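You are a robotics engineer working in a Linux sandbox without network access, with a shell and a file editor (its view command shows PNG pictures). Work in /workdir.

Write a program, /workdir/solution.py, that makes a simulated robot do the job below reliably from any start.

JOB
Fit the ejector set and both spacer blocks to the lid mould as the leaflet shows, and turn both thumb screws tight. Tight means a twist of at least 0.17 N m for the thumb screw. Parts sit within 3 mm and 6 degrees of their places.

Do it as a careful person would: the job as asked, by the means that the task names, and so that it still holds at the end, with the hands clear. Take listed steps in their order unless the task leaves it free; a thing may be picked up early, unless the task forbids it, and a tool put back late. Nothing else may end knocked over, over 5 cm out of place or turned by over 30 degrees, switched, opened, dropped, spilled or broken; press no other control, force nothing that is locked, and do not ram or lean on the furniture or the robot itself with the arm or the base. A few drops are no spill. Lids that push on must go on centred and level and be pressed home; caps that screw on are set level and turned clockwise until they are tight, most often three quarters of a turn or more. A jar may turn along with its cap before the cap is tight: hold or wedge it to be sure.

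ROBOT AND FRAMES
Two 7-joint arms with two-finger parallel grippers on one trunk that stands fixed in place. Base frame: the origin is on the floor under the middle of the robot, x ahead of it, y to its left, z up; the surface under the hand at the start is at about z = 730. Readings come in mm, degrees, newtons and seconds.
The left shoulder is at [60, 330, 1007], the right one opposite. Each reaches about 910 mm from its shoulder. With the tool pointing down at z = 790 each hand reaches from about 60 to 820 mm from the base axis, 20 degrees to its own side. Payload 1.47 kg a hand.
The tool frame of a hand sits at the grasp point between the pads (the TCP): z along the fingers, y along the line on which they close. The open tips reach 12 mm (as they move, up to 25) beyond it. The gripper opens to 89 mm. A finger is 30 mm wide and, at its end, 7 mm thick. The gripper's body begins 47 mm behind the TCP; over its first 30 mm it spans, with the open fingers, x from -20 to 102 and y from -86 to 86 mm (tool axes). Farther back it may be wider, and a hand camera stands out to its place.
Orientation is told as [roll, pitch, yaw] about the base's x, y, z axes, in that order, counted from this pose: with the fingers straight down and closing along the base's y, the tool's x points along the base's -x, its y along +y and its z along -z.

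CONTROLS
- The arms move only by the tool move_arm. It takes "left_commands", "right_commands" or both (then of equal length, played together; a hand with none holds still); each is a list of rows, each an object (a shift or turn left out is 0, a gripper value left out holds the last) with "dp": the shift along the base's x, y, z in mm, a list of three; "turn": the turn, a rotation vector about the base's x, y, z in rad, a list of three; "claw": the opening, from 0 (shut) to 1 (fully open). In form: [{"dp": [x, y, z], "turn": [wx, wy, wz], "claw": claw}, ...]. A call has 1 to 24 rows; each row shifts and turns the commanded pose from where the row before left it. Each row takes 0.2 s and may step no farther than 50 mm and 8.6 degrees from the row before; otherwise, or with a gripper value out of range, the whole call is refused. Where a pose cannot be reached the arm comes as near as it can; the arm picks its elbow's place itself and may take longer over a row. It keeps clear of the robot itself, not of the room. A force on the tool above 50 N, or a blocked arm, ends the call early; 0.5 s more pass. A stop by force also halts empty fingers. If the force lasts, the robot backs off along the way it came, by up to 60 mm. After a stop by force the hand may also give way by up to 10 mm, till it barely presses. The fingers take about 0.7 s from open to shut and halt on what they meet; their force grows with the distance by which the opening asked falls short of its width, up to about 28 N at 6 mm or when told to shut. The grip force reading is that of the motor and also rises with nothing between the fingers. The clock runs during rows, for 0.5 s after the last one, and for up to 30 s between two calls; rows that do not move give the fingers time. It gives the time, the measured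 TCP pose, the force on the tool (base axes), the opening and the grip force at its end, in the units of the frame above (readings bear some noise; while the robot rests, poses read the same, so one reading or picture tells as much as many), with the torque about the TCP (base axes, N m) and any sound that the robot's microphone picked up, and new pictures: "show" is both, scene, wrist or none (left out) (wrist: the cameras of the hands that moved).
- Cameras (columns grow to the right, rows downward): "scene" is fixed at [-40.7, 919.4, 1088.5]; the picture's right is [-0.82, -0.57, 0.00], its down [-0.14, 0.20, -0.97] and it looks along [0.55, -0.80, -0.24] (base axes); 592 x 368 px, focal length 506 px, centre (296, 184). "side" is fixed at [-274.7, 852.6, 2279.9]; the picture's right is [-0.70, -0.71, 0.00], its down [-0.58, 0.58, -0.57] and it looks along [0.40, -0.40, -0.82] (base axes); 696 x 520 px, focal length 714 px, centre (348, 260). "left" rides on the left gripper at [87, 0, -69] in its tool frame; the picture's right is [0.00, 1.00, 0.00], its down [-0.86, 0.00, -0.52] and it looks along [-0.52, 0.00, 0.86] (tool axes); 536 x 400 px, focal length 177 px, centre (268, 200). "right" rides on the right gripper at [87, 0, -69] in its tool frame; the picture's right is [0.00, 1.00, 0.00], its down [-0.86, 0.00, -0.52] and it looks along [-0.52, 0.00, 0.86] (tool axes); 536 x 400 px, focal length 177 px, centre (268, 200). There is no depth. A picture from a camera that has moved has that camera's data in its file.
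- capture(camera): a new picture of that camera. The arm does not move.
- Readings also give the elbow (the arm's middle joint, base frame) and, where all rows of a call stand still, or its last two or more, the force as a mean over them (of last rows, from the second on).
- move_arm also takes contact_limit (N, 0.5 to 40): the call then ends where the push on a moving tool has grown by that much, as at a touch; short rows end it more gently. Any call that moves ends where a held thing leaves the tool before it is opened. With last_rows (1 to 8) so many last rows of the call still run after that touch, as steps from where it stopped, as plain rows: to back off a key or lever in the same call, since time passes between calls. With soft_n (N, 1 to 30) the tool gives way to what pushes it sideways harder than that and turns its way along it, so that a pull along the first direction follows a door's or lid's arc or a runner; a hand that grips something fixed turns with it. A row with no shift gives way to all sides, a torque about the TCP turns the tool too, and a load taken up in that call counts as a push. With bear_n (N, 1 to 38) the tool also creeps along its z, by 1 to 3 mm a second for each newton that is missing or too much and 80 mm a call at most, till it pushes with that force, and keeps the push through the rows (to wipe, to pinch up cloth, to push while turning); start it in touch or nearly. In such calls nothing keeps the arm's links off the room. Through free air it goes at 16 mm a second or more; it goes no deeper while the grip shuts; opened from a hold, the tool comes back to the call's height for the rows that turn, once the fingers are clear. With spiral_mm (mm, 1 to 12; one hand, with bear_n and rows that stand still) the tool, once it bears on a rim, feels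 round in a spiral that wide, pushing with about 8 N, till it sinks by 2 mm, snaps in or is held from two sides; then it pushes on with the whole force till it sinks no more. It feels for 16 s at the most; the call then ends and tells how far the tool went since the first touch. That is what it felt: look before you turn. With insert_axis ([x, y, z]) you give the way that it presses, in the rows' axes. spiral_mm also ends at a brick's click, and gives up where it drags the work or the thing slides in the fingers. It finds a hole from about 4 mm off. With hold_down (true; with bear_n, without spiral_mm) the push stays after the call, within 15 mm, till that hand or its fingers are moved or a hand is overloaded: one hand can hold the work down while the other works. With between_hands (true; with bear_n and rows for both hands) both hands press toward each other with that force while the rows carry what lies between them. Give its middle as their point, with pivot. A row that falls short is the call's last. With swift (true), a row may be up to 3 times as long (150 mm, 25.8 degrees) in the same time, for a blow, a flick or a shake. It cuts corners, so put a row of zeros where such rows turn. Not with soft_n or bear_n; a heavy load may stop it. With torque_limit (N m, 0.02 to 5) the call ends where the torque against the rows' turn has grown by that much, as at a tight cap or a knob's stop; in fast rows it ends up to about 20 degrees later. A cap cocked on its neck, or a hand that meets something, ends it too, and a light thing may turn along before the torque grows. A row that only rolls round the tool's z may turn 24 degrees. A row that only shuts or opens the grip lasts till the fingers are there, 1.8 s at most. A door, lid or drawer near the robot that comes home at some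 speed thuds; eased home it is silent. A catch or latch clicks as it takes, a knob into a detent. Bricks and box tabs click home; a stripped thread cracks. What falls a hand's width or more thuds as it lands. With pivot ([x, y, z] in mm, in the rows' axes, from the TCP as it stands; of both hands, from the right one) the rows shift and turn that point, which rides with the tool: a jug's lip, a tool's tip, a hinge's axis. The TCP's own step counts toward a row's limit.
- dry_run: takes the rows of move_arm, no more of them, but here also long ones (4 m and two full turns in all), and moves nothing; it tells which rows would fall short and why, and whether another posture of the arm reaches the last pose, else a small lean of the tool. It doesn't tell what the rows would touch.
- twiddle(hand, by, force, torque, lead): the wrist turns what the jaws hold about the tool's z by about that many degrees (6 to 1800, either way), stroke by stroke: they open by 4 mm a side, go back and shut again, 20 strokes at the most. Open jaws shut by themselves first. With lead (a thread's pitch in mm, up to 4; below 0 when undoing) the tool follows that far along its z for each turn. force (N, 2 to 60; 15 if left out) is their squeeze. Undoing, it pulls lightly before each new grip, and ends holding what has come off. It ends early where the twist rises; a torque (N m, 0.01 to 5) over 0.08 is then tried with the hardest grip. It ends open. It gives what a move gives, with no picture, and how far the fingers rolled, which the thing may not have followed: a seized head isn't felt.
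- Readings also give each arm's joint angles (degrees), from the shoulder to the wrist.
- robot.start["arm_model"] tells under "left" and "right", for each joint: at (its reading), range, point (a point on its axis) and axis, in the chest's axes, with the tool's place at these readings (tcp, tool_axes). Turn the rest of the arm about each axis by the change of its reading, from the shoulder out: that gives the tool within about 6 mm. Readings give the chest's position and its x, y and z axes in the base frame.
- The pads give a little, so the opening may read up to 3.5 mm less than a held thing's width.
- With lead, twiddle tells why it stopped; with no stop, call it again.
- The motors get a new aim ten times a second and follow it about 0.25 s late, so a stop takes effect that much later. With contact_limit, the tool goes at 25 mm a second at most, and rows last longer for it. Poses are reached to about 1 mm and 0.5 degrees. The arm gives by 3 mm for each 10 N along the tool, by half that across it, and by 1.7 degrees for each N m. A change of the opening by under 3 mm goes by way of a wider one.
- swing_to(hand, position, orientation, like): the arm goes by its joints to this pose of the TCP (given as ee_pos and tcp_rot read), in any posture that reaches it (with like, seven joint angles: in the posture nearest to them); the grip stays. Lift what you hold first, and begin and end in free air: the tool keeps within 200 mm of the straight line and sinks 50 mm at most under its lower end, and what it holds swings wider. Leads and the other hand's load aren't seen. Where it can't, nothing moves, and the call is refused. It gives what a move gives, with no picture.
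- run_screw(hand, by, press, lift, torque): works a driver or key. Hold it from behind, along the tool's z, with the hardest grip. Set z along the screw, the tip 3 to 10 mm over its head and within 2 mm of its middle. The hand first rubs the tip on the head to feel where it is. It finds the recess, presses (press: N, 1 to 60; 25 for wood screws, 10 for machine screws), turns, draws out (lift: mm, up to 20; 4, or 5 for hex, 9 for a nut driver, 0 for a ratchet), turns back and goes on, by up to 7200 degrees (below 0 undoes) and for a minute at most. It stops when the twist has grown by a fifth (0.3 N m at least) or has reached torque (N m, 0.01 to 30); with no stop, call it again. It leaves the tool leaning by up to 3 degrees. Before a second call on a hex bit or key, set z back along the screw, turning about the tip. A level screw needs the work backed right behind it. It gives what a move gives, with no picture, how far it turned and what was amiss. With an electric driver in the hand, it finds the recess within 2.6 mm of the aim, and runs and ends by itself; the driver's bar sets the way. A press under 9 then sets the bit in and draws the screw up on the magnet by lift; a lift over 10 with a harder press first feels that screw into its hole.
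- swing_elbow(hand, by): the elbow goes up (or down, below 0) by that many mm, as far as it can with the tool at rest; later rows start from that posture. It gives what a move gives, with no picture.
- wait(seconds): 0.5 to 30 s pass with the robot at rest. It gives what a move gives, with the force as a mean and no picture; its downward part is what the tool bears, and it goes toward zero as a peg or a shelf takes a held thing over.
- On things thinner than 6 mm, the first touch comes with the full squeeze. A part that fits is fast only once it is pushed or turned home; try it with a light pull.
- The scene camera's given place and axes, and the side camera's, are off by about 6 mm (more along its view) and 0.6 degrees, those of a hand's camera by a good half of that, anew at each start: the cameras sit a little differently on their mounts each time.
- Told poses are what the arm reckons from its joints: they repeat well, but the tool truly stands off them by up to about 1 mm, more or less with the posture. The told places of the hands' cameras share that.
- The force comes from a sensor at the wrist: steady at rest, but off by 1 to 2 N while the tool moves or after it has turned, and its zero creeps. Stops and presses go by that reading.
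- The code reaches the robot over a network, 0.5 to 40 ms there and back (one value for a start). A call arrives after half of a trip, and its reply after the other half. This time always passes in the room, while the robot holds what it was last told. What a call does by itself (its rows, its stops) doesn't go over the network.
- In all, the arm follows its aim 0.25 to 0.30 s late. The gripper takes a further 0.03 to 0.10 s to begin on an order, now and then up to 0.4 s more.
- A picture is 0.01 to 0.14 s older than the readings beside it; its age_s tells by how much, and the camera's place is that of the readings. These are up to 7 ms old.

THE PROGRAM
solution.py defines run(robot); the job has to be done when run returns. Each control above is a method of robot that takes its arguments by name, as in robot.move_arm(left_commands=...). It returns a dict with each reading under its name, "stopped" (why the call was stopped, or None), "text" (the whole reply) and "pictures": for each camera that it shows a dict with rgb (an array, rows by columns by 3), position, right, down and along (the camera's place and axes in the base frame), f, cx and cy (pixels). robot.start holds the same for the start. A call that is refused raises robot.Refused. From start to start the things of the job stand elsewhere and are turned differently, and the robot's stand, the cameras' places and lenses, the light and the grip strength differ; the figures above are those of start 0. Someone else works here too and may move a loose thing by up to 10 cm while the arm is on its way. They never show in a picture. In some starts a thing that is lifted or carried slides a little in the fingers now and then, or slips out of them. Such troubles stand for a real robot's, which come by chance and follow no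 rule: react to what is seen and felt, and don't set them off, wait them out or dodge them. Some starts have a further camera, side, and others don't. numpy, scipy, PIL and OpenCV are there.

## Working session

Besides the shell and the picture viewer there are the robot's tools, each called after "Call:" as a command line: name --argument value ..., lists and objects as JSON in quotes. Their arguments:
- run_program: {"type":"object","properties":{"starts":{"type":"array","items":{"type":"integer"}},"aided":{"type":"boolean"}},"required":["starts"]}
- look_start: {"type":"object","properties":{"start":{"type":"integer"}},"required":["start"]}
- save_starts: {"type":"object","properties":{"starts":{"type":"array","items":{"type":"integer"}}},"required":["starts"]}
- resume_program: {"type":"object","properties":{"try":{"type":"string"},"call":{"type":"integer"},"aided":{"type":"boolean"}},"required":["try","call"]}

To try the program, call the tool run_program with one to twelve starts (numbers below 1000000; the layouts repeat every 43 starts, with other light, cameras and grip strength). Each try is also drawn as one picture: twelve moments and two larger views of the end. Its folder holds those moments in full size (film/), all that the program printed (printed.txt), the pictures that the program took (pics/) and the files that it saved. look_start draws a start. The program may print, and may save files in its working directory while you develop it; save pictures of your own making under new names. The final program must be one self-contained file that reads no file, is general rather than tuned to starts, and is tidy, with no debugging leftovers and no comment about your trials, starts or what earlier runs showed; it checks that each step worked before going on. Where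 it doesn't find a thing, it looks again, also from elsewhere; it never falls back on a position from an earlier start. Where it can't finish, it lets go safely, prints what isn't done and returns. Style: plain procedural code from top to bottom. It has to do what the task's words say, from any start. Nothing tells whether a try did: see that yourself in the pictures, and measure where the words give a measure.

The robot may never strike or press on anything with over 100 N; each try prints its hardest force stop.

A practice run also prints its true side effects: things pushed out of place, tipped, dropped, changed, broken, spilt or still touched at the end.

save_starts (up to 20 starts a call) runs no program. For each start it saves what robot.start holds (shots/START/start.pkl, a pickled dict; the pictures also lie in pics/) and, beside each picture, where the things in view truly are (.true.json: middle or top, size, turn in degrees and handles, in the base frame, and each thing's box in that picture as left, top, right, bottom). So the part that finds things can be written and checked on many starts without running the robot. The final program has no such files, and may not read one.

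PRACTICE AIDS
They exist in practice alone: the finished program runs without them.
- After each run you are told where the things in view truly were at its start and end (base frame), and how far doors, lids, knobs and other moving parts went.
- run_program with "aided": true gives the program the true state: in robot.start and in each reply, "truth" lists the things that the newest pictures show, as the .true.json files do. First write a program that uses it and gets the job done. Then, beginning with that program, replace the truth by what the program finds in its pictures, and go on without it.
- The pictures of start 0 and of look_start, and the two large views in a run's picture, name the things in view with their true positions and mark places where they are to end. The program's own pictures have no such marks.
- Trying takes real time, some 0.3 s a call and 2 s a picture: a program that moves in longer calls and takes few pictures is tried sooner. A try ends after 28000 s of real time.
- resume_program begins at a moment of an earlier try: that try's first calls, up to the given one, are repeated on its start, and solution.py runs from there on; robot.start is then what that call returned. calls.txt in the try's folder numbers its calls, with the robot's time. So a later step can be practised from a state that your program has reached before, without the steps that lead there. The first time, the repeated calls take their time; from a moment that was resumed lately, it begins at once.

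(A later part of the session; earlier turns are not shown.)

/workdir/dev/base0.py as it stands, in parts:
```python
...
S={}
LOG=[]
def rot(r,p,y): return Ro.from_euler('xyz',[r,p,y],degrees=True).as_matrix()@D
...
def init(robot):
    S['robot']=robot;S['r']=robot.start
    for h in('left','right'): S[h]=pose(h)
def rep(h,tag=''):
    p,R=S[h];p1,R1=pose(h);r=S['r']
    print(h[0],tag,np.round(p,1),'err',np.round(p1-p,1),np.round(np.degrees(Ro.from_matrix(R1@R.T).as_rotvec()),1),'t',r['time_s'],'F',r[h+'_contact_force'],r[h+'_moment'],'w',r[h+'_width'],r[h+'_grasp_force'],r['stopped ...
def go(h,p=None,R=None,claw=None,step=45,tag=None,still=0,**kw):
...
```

Call:
run_program --starts '[8,21]' --aided true

```text
start 8: the program ran to its end; ended at 71 s after 54 calls; force stops 0; side effects: none; picture: runs/005_start8/film.png
truly, at the start (base frame, mm): pin plate middle [548.0, 275.0, 756.0], turned -90.0 degrees; back plate middle [548.0, -265.0, 756.0], turned -90.0 degrees; guide pillar middle [343.0, -187.0, 777.0], turned -90.0 degrees; spring sleeve middle [411.0, 252.0, 752.0], turned -127.0 degrees; spacer block middle [480.0, 270.0, 766.0], turned -86.0 degrees; guide pillar middle [343.0, -237.0, 777.0], turned -90.0 degrees; spring sleeve middle [296.0, -37.0, 752.0], turned -172.0 degrees; spacer block middle [471.0, -236.0, 766.0], turned -89.0 degrees; ejector pin middle [343.0, 344.0, 778.0], turned -90.0 degrees; ejector pin middle [343.0, 298.0, 778.0], turned -90.0 degrees; ejector pin middle [343.0, 252.0, 778.0], turned -90.0 degrees; ejector pin middle [343.0, 206.0, 778.0], turned -90.0 degrees; thumb screw middle [343.0, -289.0, 768.0], turned -90.0 degrees; thumb screw middle [343.0, -343.0, 768.0], turned -90.0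 degrees; lid mould middle [498.0, 5.0, 774.0], turned -90.0 degrees; mould kit board middle [458.0, 5.0, 748.0], turned -90.0 degrees
truly, at the end (base frame, mm): pin plate middle [548.0, 275.0, 756.0], turned -90.0 degrees; back plate middle [548.0, -265.0, 756.0], turned -90.0 degrees; guide pillar middle [343.0, -187.0, 777.0], turned -90.0 degrees; spring sleeve middle [411.0, 252.0, 752.0], turned -127.0 degrees; spacer block middle [480.0, 270.0, 766.0], turned -86.0 degrees; guide pillar middle [343.0, -237.0, 777.0], turned -90.0 degrees; spring sleeve middle [296.0, -37.0, 752.0], turned -172.0 degrees; spacer block middle [471.0, -236.0, 766.0], turned -89.0 degrees; ejector pin middle [343.0, 344.0, 778.0], turned -90.0 degrees; ejector pin middle [343.0, 298.0, 778.0], turned -90.0 degrees; ejector pin middle [343.0, 252.0, 778.0], turned -90.0 degrees; ejector pin middle [343.0, 206.0, 778.0], turned -90.0 degrees; thumb screw middle [343.0, -289.0, 768.0], turned -90.0 degrees; thumb screw middle [343.0, -343.0, 768.0], turned -90.0 degrees; lid mould middle [498.0, 5.0, 774.0], turned -90.0 degrees; mould kit board middle [458.0, 5.0, 748.0], turned -90.0 degrees
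7, 0.02] w 88.8 0.3 
l  [498. -45. 900.] err [0.  0.6 0.2] [-0.2  0.2 -0. ] t 46.1 F [-2.3, 1.6, -4.5] [-0.35, -0.3, 0.02] w 88.8 0.1 
l cal [498. -45. 900.] err [ 0.1  0.6 -0.2] [-0.1  0.3  0.1] t 46.9 F [-2.2, 1.1, -4.7] [-0.27, -0.29, 0.02] w 88.8 0.2 
l  [468. -25. 860.] err [ 0.4  0.2 -0.4] [-0.2  0.2  0.1] t 47.9 F [-2.1, 1.0, -4.6] [-0.26, -0.26, 0.02] w 88.8 0.0 
l cal [468. -25. 860.] err [ 0.6  0.1 -0.3] [-0.1  0.3  0.1] t 48.7 F [-2.2, 1.0, -4.6] [-0.25, -0.29, 0.03] w 88.8 0.1 
l  [469.7 -23.3 870. ] err [ 0.1 -0.  -0.2] [-0.1  0.1 -0.1] t 50.5 F [-2.6, 1.4, -5.7] [-0.35, -0.33, 0.03] w 88.8 0.0 
l cal [469.7 -23.3 870. ] err [ 0.1  0.1 -0.3] [0. 0. 0.] t 51.3 F [-3.1, 1.6, -5.9] [-0.38, -0.4, 0.02] w 88.8 0.1 
l  [438.   4. 900.] err [ 0.1 -0.6 -0.2] [ 0.1 -0.3  0. ] t 53.1 F [-3.4, 1.5, -6.4] [-0.37, -0.45, 0.02] w 88.8 0.1 
l cal [438.   4. 900.] err [ 0.5 -0.4 -0.2] [ 0.1 -0.3  0.1] t 53.9 F [-3.1, 1.4, -6.4] [-0.35, -0.41, 0.02] w 88.8 0.1 
l  [448.    4.1 850. ] err [ 0.6 -0.  -0.5] [ 0.1 -0.2  0.2] t 54.9 F [-2.9, 2.1, -5.9] [-0.44, -0.37, 0.03] w 88.8 0.0 
l cal [448.    4.1 850. ] err [ 0.2 -0.1 -0.3] [ 0.1 -0.3  0.1] t 55.7 F [-3.1, 1.7, -6.4] [-0.4, -0.4, 0.03] w 88.8 0.2 
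l  [498. -15. 880.] err [ 1.2  0.1 -0.3] [0.1 0.1 0.1] t 58.7 F [-2.4, 1.7, -4.8] [-0.12, -0.28, -0.09] w 88.8 0.0 
l cal [498. -15. 880.] err [ 1.2 -0.1 -0.4] [-0.   0.2  0.1] t 59.5 F [-2.8, 1.9, -5.3] [-0.1, -0.33, -0.12] w 88.8 0.1 
l  [554.6 -51.6 880. ] err [ 0.8 -0.8 -0.4] [-0.1  0.3 -0.1] t 61.8 F [-0.6, -0.2, -2.0] [-0.12, -0.16, 0.03] w 88.8 0.0 
l cal [554.6 -51.6 880. ] err [ 0.6 -0.3 -0.3] [-0.1  0.3 -0.1] t 62.6 F [-1.1, -0.3, -1.7] [-0.06, -0.22, 0.07] w 88.8 0.0 
l claw0.75 [554.6 -51.6 880. ] err [ 0.6 -0.3 -0.3] [-0.1  0.3 -0.1] t 64.0 F [-1.0, -0.2, -2.0] [-0.1, -0.21, 0.05] w 66.8 0.0 
l claw0.50 [554.6 -51.6 880. ] err [ 0.6 -0.3 -0.3] [-0.1  0.3 -0.1] t 65.4 F [-0.7, -0.1, -1.9] [-0.12, -0.17, 0.03] w 44.7 0.1 
l claw0.30 [554.6 -51.6 880. ] err [ 0.6 -0.3 -0.3] [-0.1  0.3 -0.1] t 66.8 F [-0.9, -0.2, -1.9] [-0.1, -0.19, 0.04] w 26.9 0.1 
l claw0.15 [554.6 -51.6 880. ] err [ 0.6 -0.3 -0.3] [-0.1  0.3 -0.1] t 68.2 F [-0.7, -0.3, -1.7] [-0.07, -0.15, 0.04] w 12.8 0.1 
l claw0.00 [554.6 -51.6 880. ] err [ 0.6 -0.3 -0.3] [-0.1  0.3 -0.1] t 69.6 F [-0.8, -0.1, -2.0] [-0.11, -0.17, 0.04] w 0.0 22.2 
l claw1.00 [554.6 -51.6 880. ] err [ 0.6 -0.3 -0.3] [-0.1  0.3 -0.1] t 71.4 F [-0.6, -0.3, -1.7] [-0.07, -0.14, 0.04] w 88.8 0.0 
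real 47.76591777801514

start 21: the program ran to its end; ended at 71 s after 54 calls; force stops 0; side effects: none; picture: runs/005_start21/film.png
truly, at the start (base frame, mm): pin plate middle [548.0, 275.0, 756.0], turned -90.0 degrees; back plate middle [548.0, -265.0, 756.0], turned -90.0 degrees; guide pillar middle [343.0, -187.0, 777.0], turned -90.0 degrees; spring sleeve middle [386.0, -2.0, 752.0], turned -79.0 degrees; spacer block middle [308.0, 256.0, 766.0], turned -93.0 degrees; guide pillar middle [343.0, -237.0, 777.0], turned -90.0 degrees; spring sleeve middle [372.0, -63.0, 752.0], turned 16.0 degrees; spacer block middle [438.0, -265.0, 766.0], turned -88.0 degrees; ejector pin middle [343.0, 344.0, 778.0], turned -90.0 degrees; ejector pin middle [343.0, 298.0, 778.0], turned -90.0 degrees; ejector pin middle [343.0, 252.0, 778.0], turned -90.0 degrees; ejector pin middle [343.0, 206.0, 778.0], turned -90.0 degrees; thumb screw middle [343.0, -289.0, 768.0], turned -90.0 degrees; thumb screw middle [343.0, -343.0, 768.0], turned -90.0 degrees; lid mould middle [498.0, 5.0, 774.0], turned -90.0 degrees; mould kit board middle [458.0, 5.0, 748.0], turned -90.0 degrees
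truly, at the end (base frame, mm): pin plate middle [548.0, 275.0, 756.0], turned -90.0 degrees; back plate middle [548.0, -265.0, 756.0], turned -90.0 degrees; guide pillar middle [343.0, -187.0, 777.0], turned -90.0 degrees; spring sleeve middle [386.0, -2.0, 752.0], turned -79.0 degrees; spacer block middle [308.0, 256.0, 766.0], turned -93.0 degrees; guide pillar middle [343.0, -237.0, 777.0], turned -90.0 degrees; spring sleeve middle [372.0, -63.0, 752.0], turned 16.0 degrees; spacer block middle [438.0, -265.0, 766.0], turned -88.0 degrees; ejector pin middle [343.0, 344.0, 778.0], turned -90.0 degrees; ejector pin middle [343.0, 298.0, 778.0], turned -90.0 degrees; ejector pin middle [343.0, 252.0, 778.0], turned -90.0 degrees; ejector pin middle [343.0, 206.0, 778.0], turned -90.0 degrees; thumb screw middle [343.0, -289.0, 768.0], turned -90.0 degrees; thumb screw middle [343.0, -343.0, 768.0], turned -90.0 degrees; lid mould middle [498.0, 5.0, 774.0], turned -90.0 degrees; mould kit board middle [458.0, 5.0, 748.0], turned -90.0 degrees
  0.2 16.2] t 49.0 F [0.0, 0.1, -0.1] [0.0, -0.01, 0.0] w 88.7 0.1 
l cal [498. -45. 900.] err [ 16.4   3.  -11.2] [-0.1  0.1 16.2] t 49.7 F [-0.2, -0.1, -0.1] [0.02, -0.04, -0.02] w 88.7 0.1 
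l  [468. -25. 860.] err [ 15.9   3.1 -11.5] [-0.2 -0.  16.2] t 50.7 F [-0.3, -0.1, 0.1] [0.02, -0.05, -0.01] w 88.7 0.0 
l cal [468. -25. 860.] err [ 16.1   2.9 -11.2] [-0.1  0.1 16.2] t 51.5 F [-0.2, 0.0, 0.3] [0.01, -0.03, -0.02] w 88.7 0.0 
l  [469.7 -23.3 870. ] err [ 14.1   1.1 -19.9] [-0.2  0.2 57.4] t 52.2 F [-0.2, 0.0, 0.1] [0.0, -0.03, -0.02] w 88.7 0.0 
l cal [469.7 -23.3 870. ] err [ 14.2   1.1 -20.1] [-0.1  0.1 57.5] t 53.0 F [-0.2, -0.1, 0.0] [0.01, -0.04, -0.02] w 88.7 0.2 
l  [438.   4. 900.] err [ 45.9 -26.2 -50.1] [ -0.    0.2 101.5] t 53.7 F [-0.2, -0.1, 0.0] [0.02, -0.04, -0.02] w 88.7 0.1 
l cal [438.   4. 900.] err [ 45.9 -26.2 -50.1] [ -0.    0.2 101.5] t 54.5 F [-0.3, -0.1, -0.1] [0.02, -0.05, -0.02] w 88.7 0.2 
l  [448.    4.1 850. ] err [ 38.9 -24.6 -11.6] [ -0.    0.2 101.5] t 55.2 F [-0.2, 0.1, 0.1] [0.0, -0.03, -0.02] w 88.7 0.1 
l cal [448.    4.1 850. ] err [ 38.8 -24.6 -11.5] [ -0.    0.2 101.5] t 56.0 F [-0.2, -0.3, 0.1] [0.03, -0.04, -0.02] w 88.7 0.0 
l  [498. -15. 880.] err [ 22.  -18.6 -21.1] [ -7.7 -23.8  68. ] t 58.3 F [-0.3, -0.2, -0.1] [0.04, -0.02, 0.01] w 88.7 0.0 
l cal [498. -15. 880.] err [ 22.2 -18.1 -21.4] [ -7.8 -23.8  68.1] t 59.1 F [-0.1, -0.1, 0.0] [0.01, 0.0, 0.0] w 88.7 0.1 
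l  [554.6 -51.6 880. ] err [ 21.8 -19.  -20.6] [-23.5  12.7  67.3] t 61.3 F [-0.2, -0.2, 0.2] [0.01, 0.0, -0.01] w 88.7 0.0 
l cal [554.6 -51.6 880. ] err [ 22.3 -18.7 -20.8] [-23.5  12.8  67.3] t 62.0 F [0.1, -0.2, 0.1] [0.03, 0.02, 0.0] w 88.7 0.1 
l claw0.75 [554.6 -51.6 880. ] err [ 22.3 -18.7 -20.8] [-23.5  12.8  67.3] t 63.6 F [0.1, 0.0, 0.1] [0.01, 0.01, 0.0] w 66.7 0.1 
l claw0.50 [554.6 -51.6 880. ] err [ 22.3 -18.7 -20.8] [-23.5  12.8  67.3] t 64.9 F [0.1, -0.1, 0.2] [0.01, 0.02, -0.01] w 44.7 0.1 
l claw0.30 [554.6 -51.6 880. ] err [ 22.3 -18.7 -20.8] [-23.5  12.8  67.3] t 66.3 F [0.1, 0.0, 0.2] [0.0, 0.02, -0.01] w 26.7 0.1 
l claw0.15 [554.6 -51.6 880. ] err [ 22.3 -18.7 -20.8] [-23.5  12.8  67.3] t 67.6 F [0.0, -0.1, 0.3] [0.02, 0.02, 0.0] w 12.8 0.1 
l claw0.00 [554.6 -51.6 880. ] err [ 22.3 -18.7 -20.8] [-23.5  12.8  67.3] t 69.0 F [0.1, -0.1, 0.3] [0.02, 0.02, 0.0] w 0.0 20.7 
l claw1.00 [554.6 -51.6 880. ] err [ 22.3 -18.7 -20.8] [-23.5  12.8  67.3] t 70.8 F [0.1, 0.0, 0.2] [0.01, 0.03, 0.0] w 88.7 0.1 
real 47.92126798629761
```

```bash
cd /workdir; ls runs; cat runs/*_start8/printed.txt
```

```text
004_start0
005_start21
005_start8
l  [ 380.  420. 1000.] err [ 0.2  0.4 -0.3] [-0.1 -0.1  0.1] t 1.2 F [-0.1, 0.1, -0.1] [-0.01, -0.01, 0.0] w 88.8 0.1 
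r  [558.   5. 900.] err [-0.3  0.4 -0.3] [-0.1  0.1  0. ] t 2.8 F [0.0, -0.1, 0.2] [0.02, 0.0, 0.0] w 88.8 0.1 
r cal [558.   5. 900.] err [-0.6 -0.4 -0.1] [0. 0. 0.] t 3.6 F [-0.1, 0.1, 0.0] [-0.02, -0.01, -0.01] w 88.8 0.1 
r  [558. -15. 850.] err [-0.1 -0.6  0. ] [0. 0. 0.] t 4.6 F [-0.1, 0.2, 0.3] [-0.03, -0.03, -0.01] w 88.8 0.1 
r cal [558. -15. 850.] err [-0.4 -0.4  0. ] [0. 0. 0.] t 5.4 F [-0.2, 0.2, 0.1] [-0.03, -0.02, 0.0] w 88.8 0.1 
r  [540.4  47.4 870. ] err [ 0.5 -0.5 -0.3] [-0.1 -0.2 -0. ] t 7.3 F [0.5, -1.4, -2.3] [0.22, 0.09, 0.0] w 88.8 0.0 
r cal [540.4  47.4 870. ] err [ 0.4 -0.5 -0.3] [-0.  -0.1 -0.1] t 8.1 F [0.5, -1.3, -2.3] [0.2, 0.08, -0.01] w 88.8 0.1 
r  [498.  55. 900.] err [ 14.9  -3.2 -10.4] [  0.2  -0.  -16.1] t 9.7 F [0.9, -2.3, -4.2] [0.37, 0.14, 0.01] w 88.8 0.1 
r cal [498.  55. 900.] err [ 14.7  -3.2 -11. ] [ -0.1   0.  -16.1] t 10.5 F [0.9, -2.1, -3.6] [0.32, 0.14, -0.01] w 88.8 0.1 
r  [468.  35. 860.] err [ 14.5  -3.3 -11.1] [  0.    0.  -16.1] t 11.5 F [0.9, -2.4, -3.6] [0.35, 0.14, -0.01] w 88.8 0.0 
r cal [468.  35. 860.] err [ 14.7  -3.1 -10.7] [ -0.1   0.1 -16.1] t 12.3 F [1.0, -2.2, -3.7] [0.33, 0.16, -0.01] w 88.8 0.0 
r  [469.7  33.3 870. ] err [ 13.   -1.3 -20.6] [ -0.1   0.1 -57. ] t 13.1 F [0.9, -2.3, -3.9] [0.35, 0.14, -0.01] w 88.8 0.1 
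r cal [469.7  33.3 870. ] err [ 13.1  -1.4 -19.7] [ -0.1   0.1 -57. ] t 13.9 F [1.1, -2.2, -3.8] [0.33, 0.18, -0.01] w 88.8 0.0 
r  [438.   6. 900.] err [ 44.7  25.9 -49.8] [  -0.2    0.  -101. ] t 14.7 F [1.0, -2.1, -4.0] [0.33, 0.17, -0.01] w 88.8 0.0 
r cal [438.   6. 900.] err [ 44.7  25.9 -49.8] [  -0.2    0.  -101. ] t 15.5 F [0.9, -2.2, -3.8] [0.34, 0.14, -0.01] w 88.8 0.1 
r  [448.    5.9 850. ] err [ 38.9  23.8 -17.1] [-1.000e-01 -1.000e-01 -1.015e+02] t 16.3 F [0.8, -2.1, -4.0] [0.33, 0.14, 0.0] w 88.8 0.0 
r cal [448.    5.9 850. ] err [ 38.8  23.9 -17.2] [-1.000e-01 -1.000e-01 -1.015e+02] t 17.1 F [0.9, -2.2, -3.7] [0.34, 0.15, -0.01] w 88.8 0.1 
r  [498.  25. 880.] err [ 39.4  23.6 -17.4] [ -0.2 -34.4 -95.4] t 20.1 F [-0.6, 0.9, 0.1] [-0.14, -0.09, 0.03] w 88.8 0.0 
r cal [498.  25. 880.] err [ 39.1  23.9 -17.3] [ -0.1 -34.4 -95.2] t 20.9 F [-0.9, 0.9, 0.3] [-0.12, -0.12, 0.05] w 88.8 0.0 
r  [554.6  61.6 880. ] err [ 39.8  24.5 -17.4] [ 24.5  24.5 -95.4] t 23.2 F [-0.9, 0.9, 3.1] [-0.25, -0.01, -0.07] w 88.8 0.3 
r cal [554.6  61.6 880. ] err [ 39.6  24.6 -17.5] [ 24.5  24.5 -95.4] t 24.0 F [-1.2, 0.8, 3.2] [-0.24, -0.04, -0.06] w 88.8 0.1 
r claw0.75 [554.6  61.6 880. ] err [ 39.7  24.6 -17.5] [ 24.5  24.5 -95.4] t 25.4 F [-1.0, 1.0, 3.1] [-0.24, -0.02, -0.07] w 66.8 0.0 
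r claw0.50 [554.6  61.6 880. ] err [ 39.7  24.6 -17.5] [ 24.5  24.5 -95.4] t 27.0 F [-1.2, 0.9, 3.0] [-0.25, -0.05, -0.07] w 44.7 0.2 
r claw0.30 [554.6  61.6 880. ] err [ 39.7  24.6 -17.5] [ 24.5  24.5 -95.4] t 28.4 F [-1.3, 0.7, 3.1] [-0.21, -0.06, -0.06] w 26.9 0.1 
r claw0.15 [554.6  61.6 880. ] err [ 39.6  24.6 -17.5] [ 24.5  24.5 -95.4] t 29.8 F [-1.2, 0.8, 3.1] [-0.24, -0.04, -0.06] w 12.8 0.0 
r claw0.00 [554.6  61.6 880. ] err [ 39.7  24.6 -17.5] [ 24.5  24.5 -95.4] t 31.2 F [-1.3, 0.7, 3.0] [-0.22, -0.07, -0.06] w 0.0 22.9 
r claw1.00 [554.6  61.6 880. ] err [ 39.6  24.6 -17.5] [ 24.5  24.5 -95.4] t 33.0 F [-1.1, 0.9, 3.1] [-0.24, -0.04, -0.07] w 88.8 0.1 
real 24.483314275741577
r  [ 380. -420. 1000.] err [ 40.4  24.6 -17.4] [   0.6    0.2 -101.3] t 36.0 F [-1.8, 2.6, 4.6] [-0.43, -0.25, 0.01] w 88.8 0.0 
l  [558.   5. 900.] err [ 0.5  0.7 -1.2] [-0.1 -0.   0.1] t 39.1 F [-0.1, 0.4, -0.5] [-0.04, -0.01, -0.01] w 88.8 0.1 
l cal [558.   5. 900.] err [ 0.4 -0.5 -0.2] [-0.  -0.1 -0.2] t 39.9 F [-0.1, 0.1, -0.5] [-0.02, -0.01, -0.01] w 88.8 0.1 
l  [558.  25. 850.] err [0.6 0.3 0.1] [ 0.   0.  -0.3] t 40.9 F [-0.2, 0.2, -0.4] [-0.03, -0.01, 0.0] w 88.8 0.1 
l cal [558.  25. 850.] err [0.5 0.3 0. ] [-0.  -0.1 -0.2] t 41.7 F [0.0, 0.2, -0.3] [-0.02, 0.0, 0.0] w 88.8 0.1 
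l  [540.4 -37.4 870. ] err [ 0.2 -0.8 -0.4] [ 0.   0.  -0.2] t 43.5 F [-1.0, 0.7, -2.9] [-0.18, -0.13, 0.01] w 88.8 0.0 
l cal [540.4 -37.4 870. ] err [ 0.7  0.2 -0.5] [ 0.   0.  -0.1] t 44.3 F [-1.2, 0.8, -2.6] [-0.18, -0.17, 0.02] w 88.8 0.3 
l  [498. -45. 900.] err [0.  0.6 0.2] [-0.2  0.2 -0. ] t 46.1 F [-2.3, 1.6, -4.5] [-0.35, -0.3, 0.02] w 88.8 0.1 
l cal [498. -45. 900.] err [ 0.1  0.6 -0.2] [-0.1  0.3  0.1] t 46.9 F [-2.2, 1.1, -4.7] [-0.27, -0.29, 0.02] w 88.8 0.2 
l  [468. -25. 860.] err [ 0.4  0.2 -0.4] [-0.2  0.2  0.1] t 47.9 F [-2.1, 1.0, -4.6] [-0.26, -0.26, 0.02] w 88.8 0.0 
l cal [468. -25. 860.] err [ 0.6  0.1 -0.3] [-0.1  0.3  0.1] t 48.7 F [-2.2, 1.0, -4.6] [-0.25, -0.29, 0.03] w 88.8 0.1 
l  [469.7 -23.3 870. ] err [ 0.1 -0.  -0.2] [-0.1  0.1 -0.1] t 50.5 F [-2.6, 1.4, -5.7] [-0.35, -0.33, 0.03] w 88.8 0.0 
l cal [469.7 -23.3 870. ] err [ 0.1  0.1 -0.3] [0. 0. 0.] t 51.3 F [-3.1, 1.6, -5.9] [-0.38, -0.4, 0.02] w 88.8 0.1 
l  [438.   4. 900.] err [ 0.1 -0.6 -0.2] [ 0.1 -0.3  0. ] t 53.1 F [-3.4, 1.5, -6.4] [-0.37, -0.45, 0.02] w 88.8 0.1 
l cal [438.   4. 900.] err [ 0.5 -0.4 -0.2] [ 0.1 -0.3  0.1] t 53.9 F [-3.1, 1.4, -6.4] [-0.35, -0.41, 0.02] w 88.8 0.1 
l  [448.    4.1 850. ] err [ 0.6 -0.  -0.5] [ 0.1 -0.2  0.2] t 54.9 F [-2.9, 2.1, -5.9] [-0.44, -0.37, 0.03] w 88.8 0.0 
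l cal [448.    4.1 850. ] err [ 0.2 -0.1 -0.3] [ 0.1 -0.3  0.1] t 55.7 F [-3.1, 1.7, -6.4] [-0.4, -0.4, 0.03] w 88.8 0.2 
l  [498. -15. 880.] err [ 1.2  0.1 -0.3] [0.1 0.1 0.1] t 58.7 F [-2.4, 1.7, -4.8] [-0.12, -0.28, -0.09] w 88.8 0.0 
l cal [498. -15. 880.] err [ 1.2 -0.1 -0.4] [-0.   0.2  0.1] t 59.5 F [-2.8, 1.9, -5.3] [-0.1, -0.33, -0.12] w 88.8 0.1 
l  [554.6 -51.6 880. ] err [ 0.8 -0.8 -0.4] [-0.1  0.3 -0.1] t 61.8 F [-0.6, -0.2, -2.0] [-0.12, -0.16, 0.03] w 88.8 0.0 
l cal [554.6 -51.6 880. ] err [ 0.6 -0.3 -0.3] [-0.1  0.3 -0.1] t 62.6 F [-1.1, -0.3, -1.7] [-0.06, -0.22, 0.07] w 88.8 0.0 
l claw0.75 [554.6 -51.6 880. ] err [ 0.6 -0.3 -0.3] [-0.1  0.3 -0.1] t 64.0 F [-1.0, -0.2, -2.0] [-0.1, -0.21, 0.05] w 66.8 0.0 
l claw0.50 [554.6 -51.6 880. ] err [ 0.6 -0.3 -0.3] [-0.1  0.3 -0.1] t 65.4 F [-0.7, -0.1, -1.9] [-0.12, -0.17, 0.03] w 44.7 0.1 
l claw0.30 [554.6 -51.6 880. ] err [ 0.6 -0.3 -0.3] [-0.1  0.3 -0.1] t 66.8 F [-0.9, -0.2, -1.9] [-0.1, -0.19, 0.04] w 26.9 0.1 
l claw0.15 [554.6 -51.6 880. ] err [ 0.6 -0.3 -0.3] [-0.1  0.3 -0.1] t 68.2 F [-0.7, -0.3, -1.7] [-0.07, -0.15, 0.04] w 12.8 0.1 
l claw0.00 [554.6 -51.6 880. ] err [ 0.6 -0.3 -0.3] [-0.1  0.3 -0.1] t 69.6 F [-0.8, -0.1, -2.0] [-0.11, -0.17, 0.04] w 0.0 22.2 
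l claw1.00 [554.6 -51.6 880. ] err [ 0.6 -0.3 -0.3] [-0.1  0.3 -0.1] t 71.4 F [-0.6, -0.3, -1.7] [-0.07, -0.14, 0.04] w 88.8 0.0 
real 47.76591777801514
```

```bash
cd /workdir && sed -n 6,14p runs/005_start8/calls.txt; python3 - <<'E'
import pickle,numpy as np
from scipy.spatial.transform import Rotation as Ro
np.set_printoptions(suppress=True,linewidth=200)
for s in(8,21):
  L=pickle.load(open(f'runs/005_start{s}/log.pkl','rb'))
  for h,t,d in L:
    if t!='cal':continue
    R=Ro.from_euler('xyz',d[h+'_tcp_rot'],degrees=True).as_matrix()@np.diag([-1,1,-1])
    p=d['pictures'][h]
    print(h,np.round(R.T@(p['position']-d[h+'_ee_pos']),1),np.round(R.T@p['along'],4),d[h+'_joint angles'],[(k,v) for k,v in d.items() if 'allow' in k and h in k])
print(L[3][2]['text'])
print(L[5][2]['text'])
E
```

```text
6 7.3 s move_arm
7 8.1 s move_arm
8 9.7 s move_arm
9 10.5 s move_arm
10 11.5 s move_arm
11 12.3 s move_arm
12 13.1 s move_arm
13 13.9 s move_arm
14 14.7 s move_arm
right [ 85.8  -0.7 -69.4] [-0.5181  0.0012  0.8553] [28.1, 28.5, 7.3, 89.9, -4.0, 61.9, -143.6] [("right joints allow a turn about the tool's z of", [350.0, -40.0])]
right [ 86.   -0.7 -69.3] [-0.5178  0.0013  0.8555] [26.3, 29.8, 7.2, 96.4, -4.4, 54.0, -144.9] [("right joints allow a turn about the tool's z of", [350.0, -60.0])]
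right [ 86.7  -0.8 -69.4] [-0.5185  0.0007  0.8551] [15.3, 35.9, 29.6, 88.1, -19.4, 61.1, -175.2] [("right joints allow a turn about the tool's z of", [360.0, 0.0])]
right [ 87.3  -1.  -69.4] [-0.5185  0.0005  0.8551] [-8.4, 90.1, 109.4, 87.1, -91.1, 109.5, -175.4] [("right joints allow a turn about the tool's z of", [350.0, 0.0])]
right [ 87.4  -0.7 -69.3] [-0.519  -0.0004  0.8548] [-15.2, 95.4, 107.2, 99.3, -92.6, 107.9, -171.0] [("right joints allow a turn about the tool's z of", [350.0, 0.0])]
right [ 87.4  -0.6 -69.3] [-0.5189 -0.0018  0.8549] [-15.2, 95.0, 107.0, 99.2, -92.3, 107.6, -175.1] [("right joints allow a turn about the tool's z of", [350.0, 0.0])]
right [ 87.3  -0.7 -69.4] [-0.5188 -0.0017  0.8549] [-15.2, 95.0, 107.0, 99.2, -92.3, 107.6, -175.1] [("right joints allow a turn about the tool's z of", [350.0, 0.0])]
right [ 87.   -0.8 -69.3] [-0.5194  0.0001  0.8546] [-16.3, 94.8, 104.3, 99.5, -92.5, 104.9, -175.2] [("right joints allow a turn about the tool's z of", [350.0, 0.0])]
right [ 85.8  -0.6 -69. ] [-0.5172  0.0015  0.8559] [9.5, 82.8, 98.5, 62.2, -94.1, 119.8, -98.7] [("right joints allow a turn about the tool's z of", [270.0, -70.0])]
right [ 85.6   0.3 -69.7] [-0.5159  0.0009  0.8567] [-12.7, 96.4, 105.8, 89.6, -106.6, 88.2, -49.7] [("right joints allow a turn about the tool's z of", [230.0, -120.0])]
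left [ 86.2   0.3 -69.1] [-0.5175  0.0012  0.8557] [-97.4, -83.5, 75.8, 85.7, 84.4, 104.5, 175.2] [("left joints allow a turn about the tool's z of", [350.0, 0.0])]
left [ 86.3   0.1 -69.2] [-0.517   0.0015  0.8559] [-95.4, -87.0, 79.7, 92.0, 86.6, 100.1, 171.7] [("left joints allow a turn about the tool's z of", [350.0, 0.0])]
left [ 86.4   0.4 -68.8] [-0.5163  0.0017  0.8564] [-93.9, -85.1, 78.8, 84.8, 86.1, 101.6, 135.3] [("left joints allow a turn about the tool's z of", [310.0, -40.0])]
left [ 86.7   0.5 -68.8] [-0.5161  0.0008  0.8565] [-86.5, -82.1, 76.8, 90.8, 81.9, 103.3, 91.0] [("left joints allow a turn about the tool's z of", [270.0, -80.0])]
left [ 87.    0.4 -68.9] [-0.5159  0.0007  0.8566] [-79.2, -86.7, 78.1, 102.5, 84.2, 101.1, 87.5] [("left joints allow a turn about the tool's z of", [260.0, -80.0])]
left [ 87.    0.1 -68.7] [-0.5159 -0.0007  0.8567] [-79.2, -85.0, 78.0, 102.2, 82.5, 100.6, 42.4] [("left joints allow a turn about the tool's z of", [220.0, -130.0])]
left [ 87.   -0.3 -68.9] [-0.5172 -0.0016  0.8559] [-73.0, -82.2, 74.5, 110.2, 77.1, 101.4, -4.4] [("left joints allow a turn about the tool's z of", [200.0, -180.0])]
left [ 87.2  -0.2 -68.8] [-0.5168 -0.0014  0.856 ] [-73.6, -85.4, 79.9, 111.5, 81.9, 97.4, -4.9] [("left joints allow a turn about the tool's z of", [170.0, -180.0])]
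left [ 86.3   0.4 -69. ] [-0.5148  0.001   0.8572] [-90.3, -89.9, 73.8, 80.3, 71.9, 108.6, 93.6] [("left joints allow a turn about the tool's z of", [300.0, -80.0])]
left [ 86.6   0.7 -69. ] [-0.5158  0.0002  0.8566] [-84.0, -87.9, 78.9, 102.5, 101.2, 88.2, 129.0] [("left joints allow a turn about the tool's z of", [310.0, -40.0])]
right [ 86.5  -0.7 -69.4] [-0.5176  0.0011  0.8556] [49.0, 29.8, -19.0, 89.3, 10.5, 62.8, -152.5] [("right joints allow a turn about the tool's z of", [350.0, -30.0])]
right [ 86.   -0.7 -69.5] [-0.5178  0.0012  0.8556] [49.1, 31.4, -20.2, 95.8, 12.7, 55.1, -155.6] [("right joints allow a turn about the tool's z of", [360.0, -30.0])]
right [ 87.   -0.6 -69.3] [-0.5186 -0.0018  0.8551] [15.5, 36.0, 29.5, 87.9, -19.4, 61.2, -175.4] [("right joints allow a turn about the tool's z of", [360.0, 0.0])]
right [ 87.2  -0.7 -69.6] [-0.5176 -0.0009  0.8556] [-10.2, 84.1, 103.2, 87.1, -84.7, 103.3, -175.4] [("right joints allow a turn about the tool's z of", [350.0, 0.0])]
right [ 87.3  -0.6 -69.6] [-0.5175 -0.0014  0.8557] [-16.9, 88.3, 101.3, 99.2, -86.5, 100.8, -170.9] [("right joints allow a turn about the tool's z of", [350.0, 0.0])]
right [ 87.3  -0.7 -69.8] [-0.5176 -0.0016  0.8556] [-16.0, 92.4, 104.8, 99.1, -90.1, 104.9, -175.2] [("right joints allow a turn about the tool's z of", [350.0, 0.0])]
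right [ 87.4  -0.6 -69.8] [-0.5177 -0.0015  0.8556] [-16.0, 92.4, 104.8, 99.1, -90.1, 104.9, -175.2] [("right joints allow a turn about the tool's z of", [350.0, 0.0])]
right [ 87.2  -0.8 -69.4] [-0.518  -0.0009  0.8554] [-17.1, 89.5, 101.1, 99.3, -87.8, 100.9, -175.2] [("right joints allow a turn about the tool's z of", [350.0, 0.0])]
right [ 85.9  -0.6 -69. ] [-0.5174 -0.0004  0.8557] [9.5, 77.8, 91.8, 61.6, -86.8, 116.2, -98.9] [("right joints allow a turn about the tool's z of", [270.0, -70.0])]
right [ 85.9   0.3 -69.3] [-0.5181  0.0007  0.8552] [-14.2, 89.3, 100.0, 89.5, -99.4, 82.4, -48.5] [("right joints allow a turn about the tool's z of", [230.0, -120.0])]
left [ 86.6   0.  -68.9] [-0.5182  0.0008  0.8553] [167.1, -46.3, -115.2, 88.9, -43.2, 72.8, -121.6] [("left joints allow a turn about the tool's z of", [60.0, -300.0])]
left [ 86.3   0.  -69.2] [-0.5177  0.0005  0.8555] [164.5, -47.6, -118.2, 95.2, -45.5, 65.8, -121.2] [("left joints allow a turn about the tool's z of", [60.0, -300.0])]
left [ 86.2   0.  -69.3] [-0.5169  0.0004  0.8561] [170.5, -55.9, -109.7, 86.8, -53.4, 75.8, -158.5] [("left joints allow a turn about the tool's z of", [20.0, -330.0])]
left [ 86.6   0.3 -69. ] [-0.5172  0.0011  0.8559] [168.5, -86.8, -74.1, 88.8, -87.0, 105.8, -175.6] [("left joints allow a turn about the tool's z of", [0.0, -350.0])]
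left [ 86.6  -0.  -69. ] [-0.5172  0.0005  0.8559] [161.6, -90.6, -76.9, 100.8, -88.0, 102.8, -171.3] [("left joints allow a turn about the tool's z of", [0.0, -340.0])]
left [ 87.1   0.7 -68.8] [-0.5172  0.001   0.8558] [161.8, -91.3, -76.2, 100.7, -88.6, 103.6, -175.0] [("left joints allow a turn about the tool's z of", [0.0, -350.0])]
left [ 87.    0.6 -68.8] [-0.5173  0.0009  0.8558] [161.8, -91.3, -76.2, 100.8, -88.6, 103.6, -175.0] [("left joints allow a turn about the tool's z of", [0.0, -350.0])]
left [ 86.7   0.1 -69. ] [-0.517   0.0009  0.856 ] [162.0, -94.7, -75.2, 101.0, -91.8, 105.3, -175.4] [("left joints allow a turn about the tool's z of", [0.0, -350.0])]
left [ 86.2   0.1 -69. ] [-0.518   0.0002  0.8554] [175.2, -74.4, -90.5, 83.1, -80.9, 103.8, -120.9] [("left joints allow a turn about the tool's z of", [50.0, -290.0])]
left [ 86.6   0.  -68.7] [-0.518  -0.0012  0.8554] [157.5, -82.8, -88.3, 102.2, -101.2, 70.8, -69.3] [("left joints allow a turn about the tool's z of", [100.0, -250.0])]
time_s: 13.2
left_ee_pos: [380.7, 419.1, 1000.1]
left_tcp_rot: [-0.1, -0.1, 0.1]
left_contact_force: [-0.1, -0.1, 0.0]
left_mean force: [-0.04, -0.08, 0.15]
left_moment: [0.01, -0.01, 0.0]
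left_width: 88.7
left_grasp_force: 0.0
left_joint angles: [62.4, -60.8, -53.0, 134.0, -44.2, 92.1, -152.6]
left_elbow: [-14.1, 562.1, 1177.9]
right_ee_pos: [513.4, 52.7, 888.6]
right_tcp_rot: [-0.1, -0.1, 73.7]
right_contact_force: [1.5, 1.7, -1.1]
right_mean force: [1.53, 1.75, -0.88]
right_moment: [-0.23, 0.23, -0.07]
right_width: 88.7
right_grasp_force: 0.0
right_joint angles: [-10.2, 84.1, 103.2, 87.1, -84.7, 103.3, -175.4]
right_elbow: [354.9, -331.1, 1048.8]
right joints allow a turn about the tool's z of: [350.0, 0.0]
chest position: [-0.1, -0.0, 1007.1]
chest axes: [[1.0, 0.0, 0.0], [0.0, 1.0, 0.0], [0.0, 0.0, 1.0]]
time_s: 16.4
left_ee_pos: [380.8, 418.9, 1000.1]
left_tcp_rot: [-0.1, -0.1, 0.1]
left_contact_force: [0.1, -0.2, 0.1]
left_mean force: [0.02, -0.08, -0.02]
left_moment: [0.03, 0.01, 0.0]
left_width: 88.7
left_grasp_force: 0.0
left_joint angles: [62.4, -60.8, -53.0, 134.0, -44.2, 92.1, -152.6]
left_elbow: [-14.0, 562.0, 1177.9]
right_ee_pos: [484.0, 32.1, 850.0]
right_tcp_rot: [0.0, -0.1, 78.0]
right_contact_force: [1.6, 1.9, -0.8]
right_mean force: [1.68, 1.86, -0.82]
right_moment: [-0.27, 0.26, -0.07]
right_width: 88.7
right_grasp_force: 0.0
right_joint angles: [-16.0, 92.4, 104.8, 99.1, -90.1, 104.9, -175.2]
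right_elbow: [356.1, -362.0, 1007.9]
right joints allow a turn about the tool's z of: [350.0, 0.0]
chest position: [-0.1, -0.0, 1007.1]
chest axes: [[1.0, 0.0, 0.0], [0.0, 1.0, 0.0], [0.0, 0.0, 1.0]]
```

```bash
cd /workdir && python3 - <<'E'
import pickle,numpy as np
for s in range(43):
    d=pickle.load(open(f'shots/{s}/start.pkl','rb'))
    print(s,np.round(d['left_joint angles']).astype(int).tolist(),np.round(d['right_joint angles']).astype(int).tolist(),np.round(d['left_tcp_rot']+d['right_tcp_rot']).astype(int).any())
E
cat dev/base0.py > solution.py; cat >> solution.py <<'E'
def swing(h,p,yaw):
    s=1 if h=='right' else -1
    az=np.degrees(np.arctan2(p[1]+330*s,p[0]-60))
    like=[s*az,0,0,110,0,70,s*((az-yaw)%360-180)]
    try:
        S['r']=S['robot'].swing_to(hand=h,position=list(map(float,p)),orientation=[0,0,(yaw+180)%360-180],like=like)
    except S['robot'].Refused as e: print('refused',e)
    S[h]=(np.array(p,float),rot(0,0,yaw)); rep(h,'swing'); print(S['r'][h+'_joint angles'])
def run(robot):
    init(robot)
    t=[t for t in robot.start['truth'] if t['name']=='pin plate'][0]['centre']
    mx,my=t[0]-50,t[1]-270
    t0=time.time()
    swing('left',[380,400,1020],180);swing('right',[380,-400,1020],180)
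    for h,s in(('right',1),('left',-1)):
        for yaw,z,back,side,pitch in((180,900,60,0,0),(180,850,60,-20,0),(135,870,60,0,0),(90,900,50,0,0),(90,860,30,30,0),(180,870,40,0,0),(225,900,60,0,0),(270,900,50,0,0),(270,850,30,0,0),(315,860,60,0,0),(355,860,60,0,0),(270,880,20,0,20),(180,880,80,0,-20),(180,880,20,0,20)):
            a=np.radians(yaw*s);f=np.array([np.cos(a),np.sin(a)]);l=np.array([-f[1],f[0]])
            p=np.array([mx,my])+f*back+l*side*s
            go(h,[*p,z],rot(0,pitch,yaw*s),tag='cal',still=2)
        print(S['r'][h+'_joint angles'])
        go(h,[mx,my,850],rot(0,0,180))
        for c in(0.5,0.3,0.15,0.0,1):
            go(h,claw=c,tag='claw%.2f'%c,still=2)
        go(h,[mx-140,my-s*280,1000],rot(0,0,180),tag='over',still=2)
        go(h,[380,-s*400,1020],rot(0,0,180))
        print(S['r'][h+'_joint angles'])
    pickle.dump(LOG,open('log.pkl','wb'))
E
```

```text
0 [-31, -18, 5, 119, 2, 80, 153] [32, 11, 10, 87, -2, 82, -138] False
1 [82, -42, -47, 126, -30, 86, -135] [46, -14, -7, 116, -2, 79, -141] False
2 [-63, -40, 38, 122, 23, 91, 149] [25, 5, 12, 88, -1, 88, -143] False
3 [38, -18, -14, 117, -4, 81, -154] [84, -26, -49, 116, -20, 82, -139] False
4 [-40, -28, 24, 121, 11, 86, 160] [29, 7, 10, 97, -1, 76, -140] False
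5 [81, -57, -39, 122, -33, 106, -133] [30, 9, 10, 88, -2, 83, -139] False
6 [-60, -38, 43, 126, 25, 84, 153] [29, 10, 13, 94, -2, 76, -138] False
7 [39, -18, -15, 124, -5, 73, -154] [82, -26, -49, 121, -20, 78, -140] False
8 [-58, -35, 47, 130, 26, 78, 157] [23, 1, 4, 107, 0, 72, -153] False
9 [53, -30, -29, 125, -14, 83, -151] [36, -10, 3, 105, 0, 85, -141] False
10 [40, -13, -14, 123, -3, 70, -153] [80, -31, -49, 126, -23, 77, -139] False
11 [74, -40, -42, 124, -26, 89, -140] [36, -9, 4, 107, 1, 82, -140] False
12 [38, -19, -15, 119, -5, 80, -155] [82, -25, -50, 121, -19, 77, -140] False
13 [83, -38, -49, 124, -28, 84, -136] [45, -16, -8, 117, -2, 79, -142] False
14 [53, -10, -23, 112, -4, 77, -149] [110, -39, -87, 102, -40, 83, -151] False
15 [59, -36, -32, 119, -18, 93, -148] [46, -8, -17, 116, -2, 72, -150] False
16 [62, -30, -24, 119, -12, 89, -138] [56, -19, -17, 113, -5, 85, -140] False
17 [27, -6, 2, 110, 0, 75, -150] [78, -34, -45, 119, -23, 87, -139] False
18 [-59, -37, 42, 125, 24, 85, 154] [30, 1, 4, 108, 0, 71, -146] False
19 [-57, -34, 46, 127, 24, 79, 159] [28, -2, 4, 108, 0, 74, -148] False
20 [64, -28, -35, 119, -16, 84, -147] [81, -29, -48, 122, -22, 79, -139] False
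21 [84, -39, -47, 121, -27, 88, -136] [53, -10, -23, 114, -4, 75, -149] False
22 [80, -51, -44, 127, -32, 94, -134] [57, -18, -18, 114, -6, 84, -140] False
23 [-24, -10, 7, 115, 1, 76, 163] [39, -6, 3, 104, 0, 82, -138] False
24 [74, -26, -51, 122, -21, 76, -148] [61, -22, -22, 118, -8, 83, -139] False
25 [-85, -25, 59, 118, 22, 77, 146] [26, -3, 5, 109, 0, 74, -149] False
26 [-53, -15, 43, 119, 10, 72, 166] [30, -5, 0, 115, 0, 70, -150] False
27 [53, -31, -29, 125, -14, 83, -151] [28, 2, 7, 91, 0, 87, -145] False
28 [-48, -15, -5, 123, -1, 72, 128] [46, -14, -8, 113, -2, 82, -141] False
29 [39, -15, -14, 126, -4, 69, -154] [83, -17, -50, 114, -13, 78, -142] False
30 [49, -31, -31, 122, -15, 85, -157] [28, 8, 12, 84, -2, 88, -141] False
31 [69, -51, -35, 122, -27, 102, -141] [28, 5, 9, 88, -1, 87, -143] False
32 [85, -37, -47, 118, -26, 90, -136] [24, 1, 5, 103, 0, 76, -151] False
33 [-59, -38, 34, 127, 20, 86, 147] [36, -6, 5, 107, 1, 80, -139] False
34 [40, -15, -14, 120, -4, 74, -153] [83, -21, -51, 122, -17, 72, -141] False
35 [80, -47, -48, 117, -33, 98, -142] [5, 6, 25, 101, -2, 74, -149] False
36 [60, -32, -23, 119, -12, 90, -139] [5, 4, 22, 106, -2, 71, -152] False
37 [84, -44, -44, 117, -29, 96, -135] [36, -10, 4, 109, 1, 80, -140] False
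38 [85, -36, -48, 118, -26, 88, -136] [48, -17, -10, 118, -3, 79, -142] False
39 [39, -15, -14, 122, -4, 73, -153] [64, -30, -25, 121, -12, 86, -138] False
40 [75, -21, -67, 117, -20, 73, -164] [83, -19, -51, 120, -15, 72, -141] False
41 [70, -31, -51, 127, -24, 75, -150] [28, -3, 4, 108, 0, 75, -148] False
42 [-23, -14, 11, 117, 3, 76, 167] [24, 4, 12, 106, -1, 70, -143] False
```

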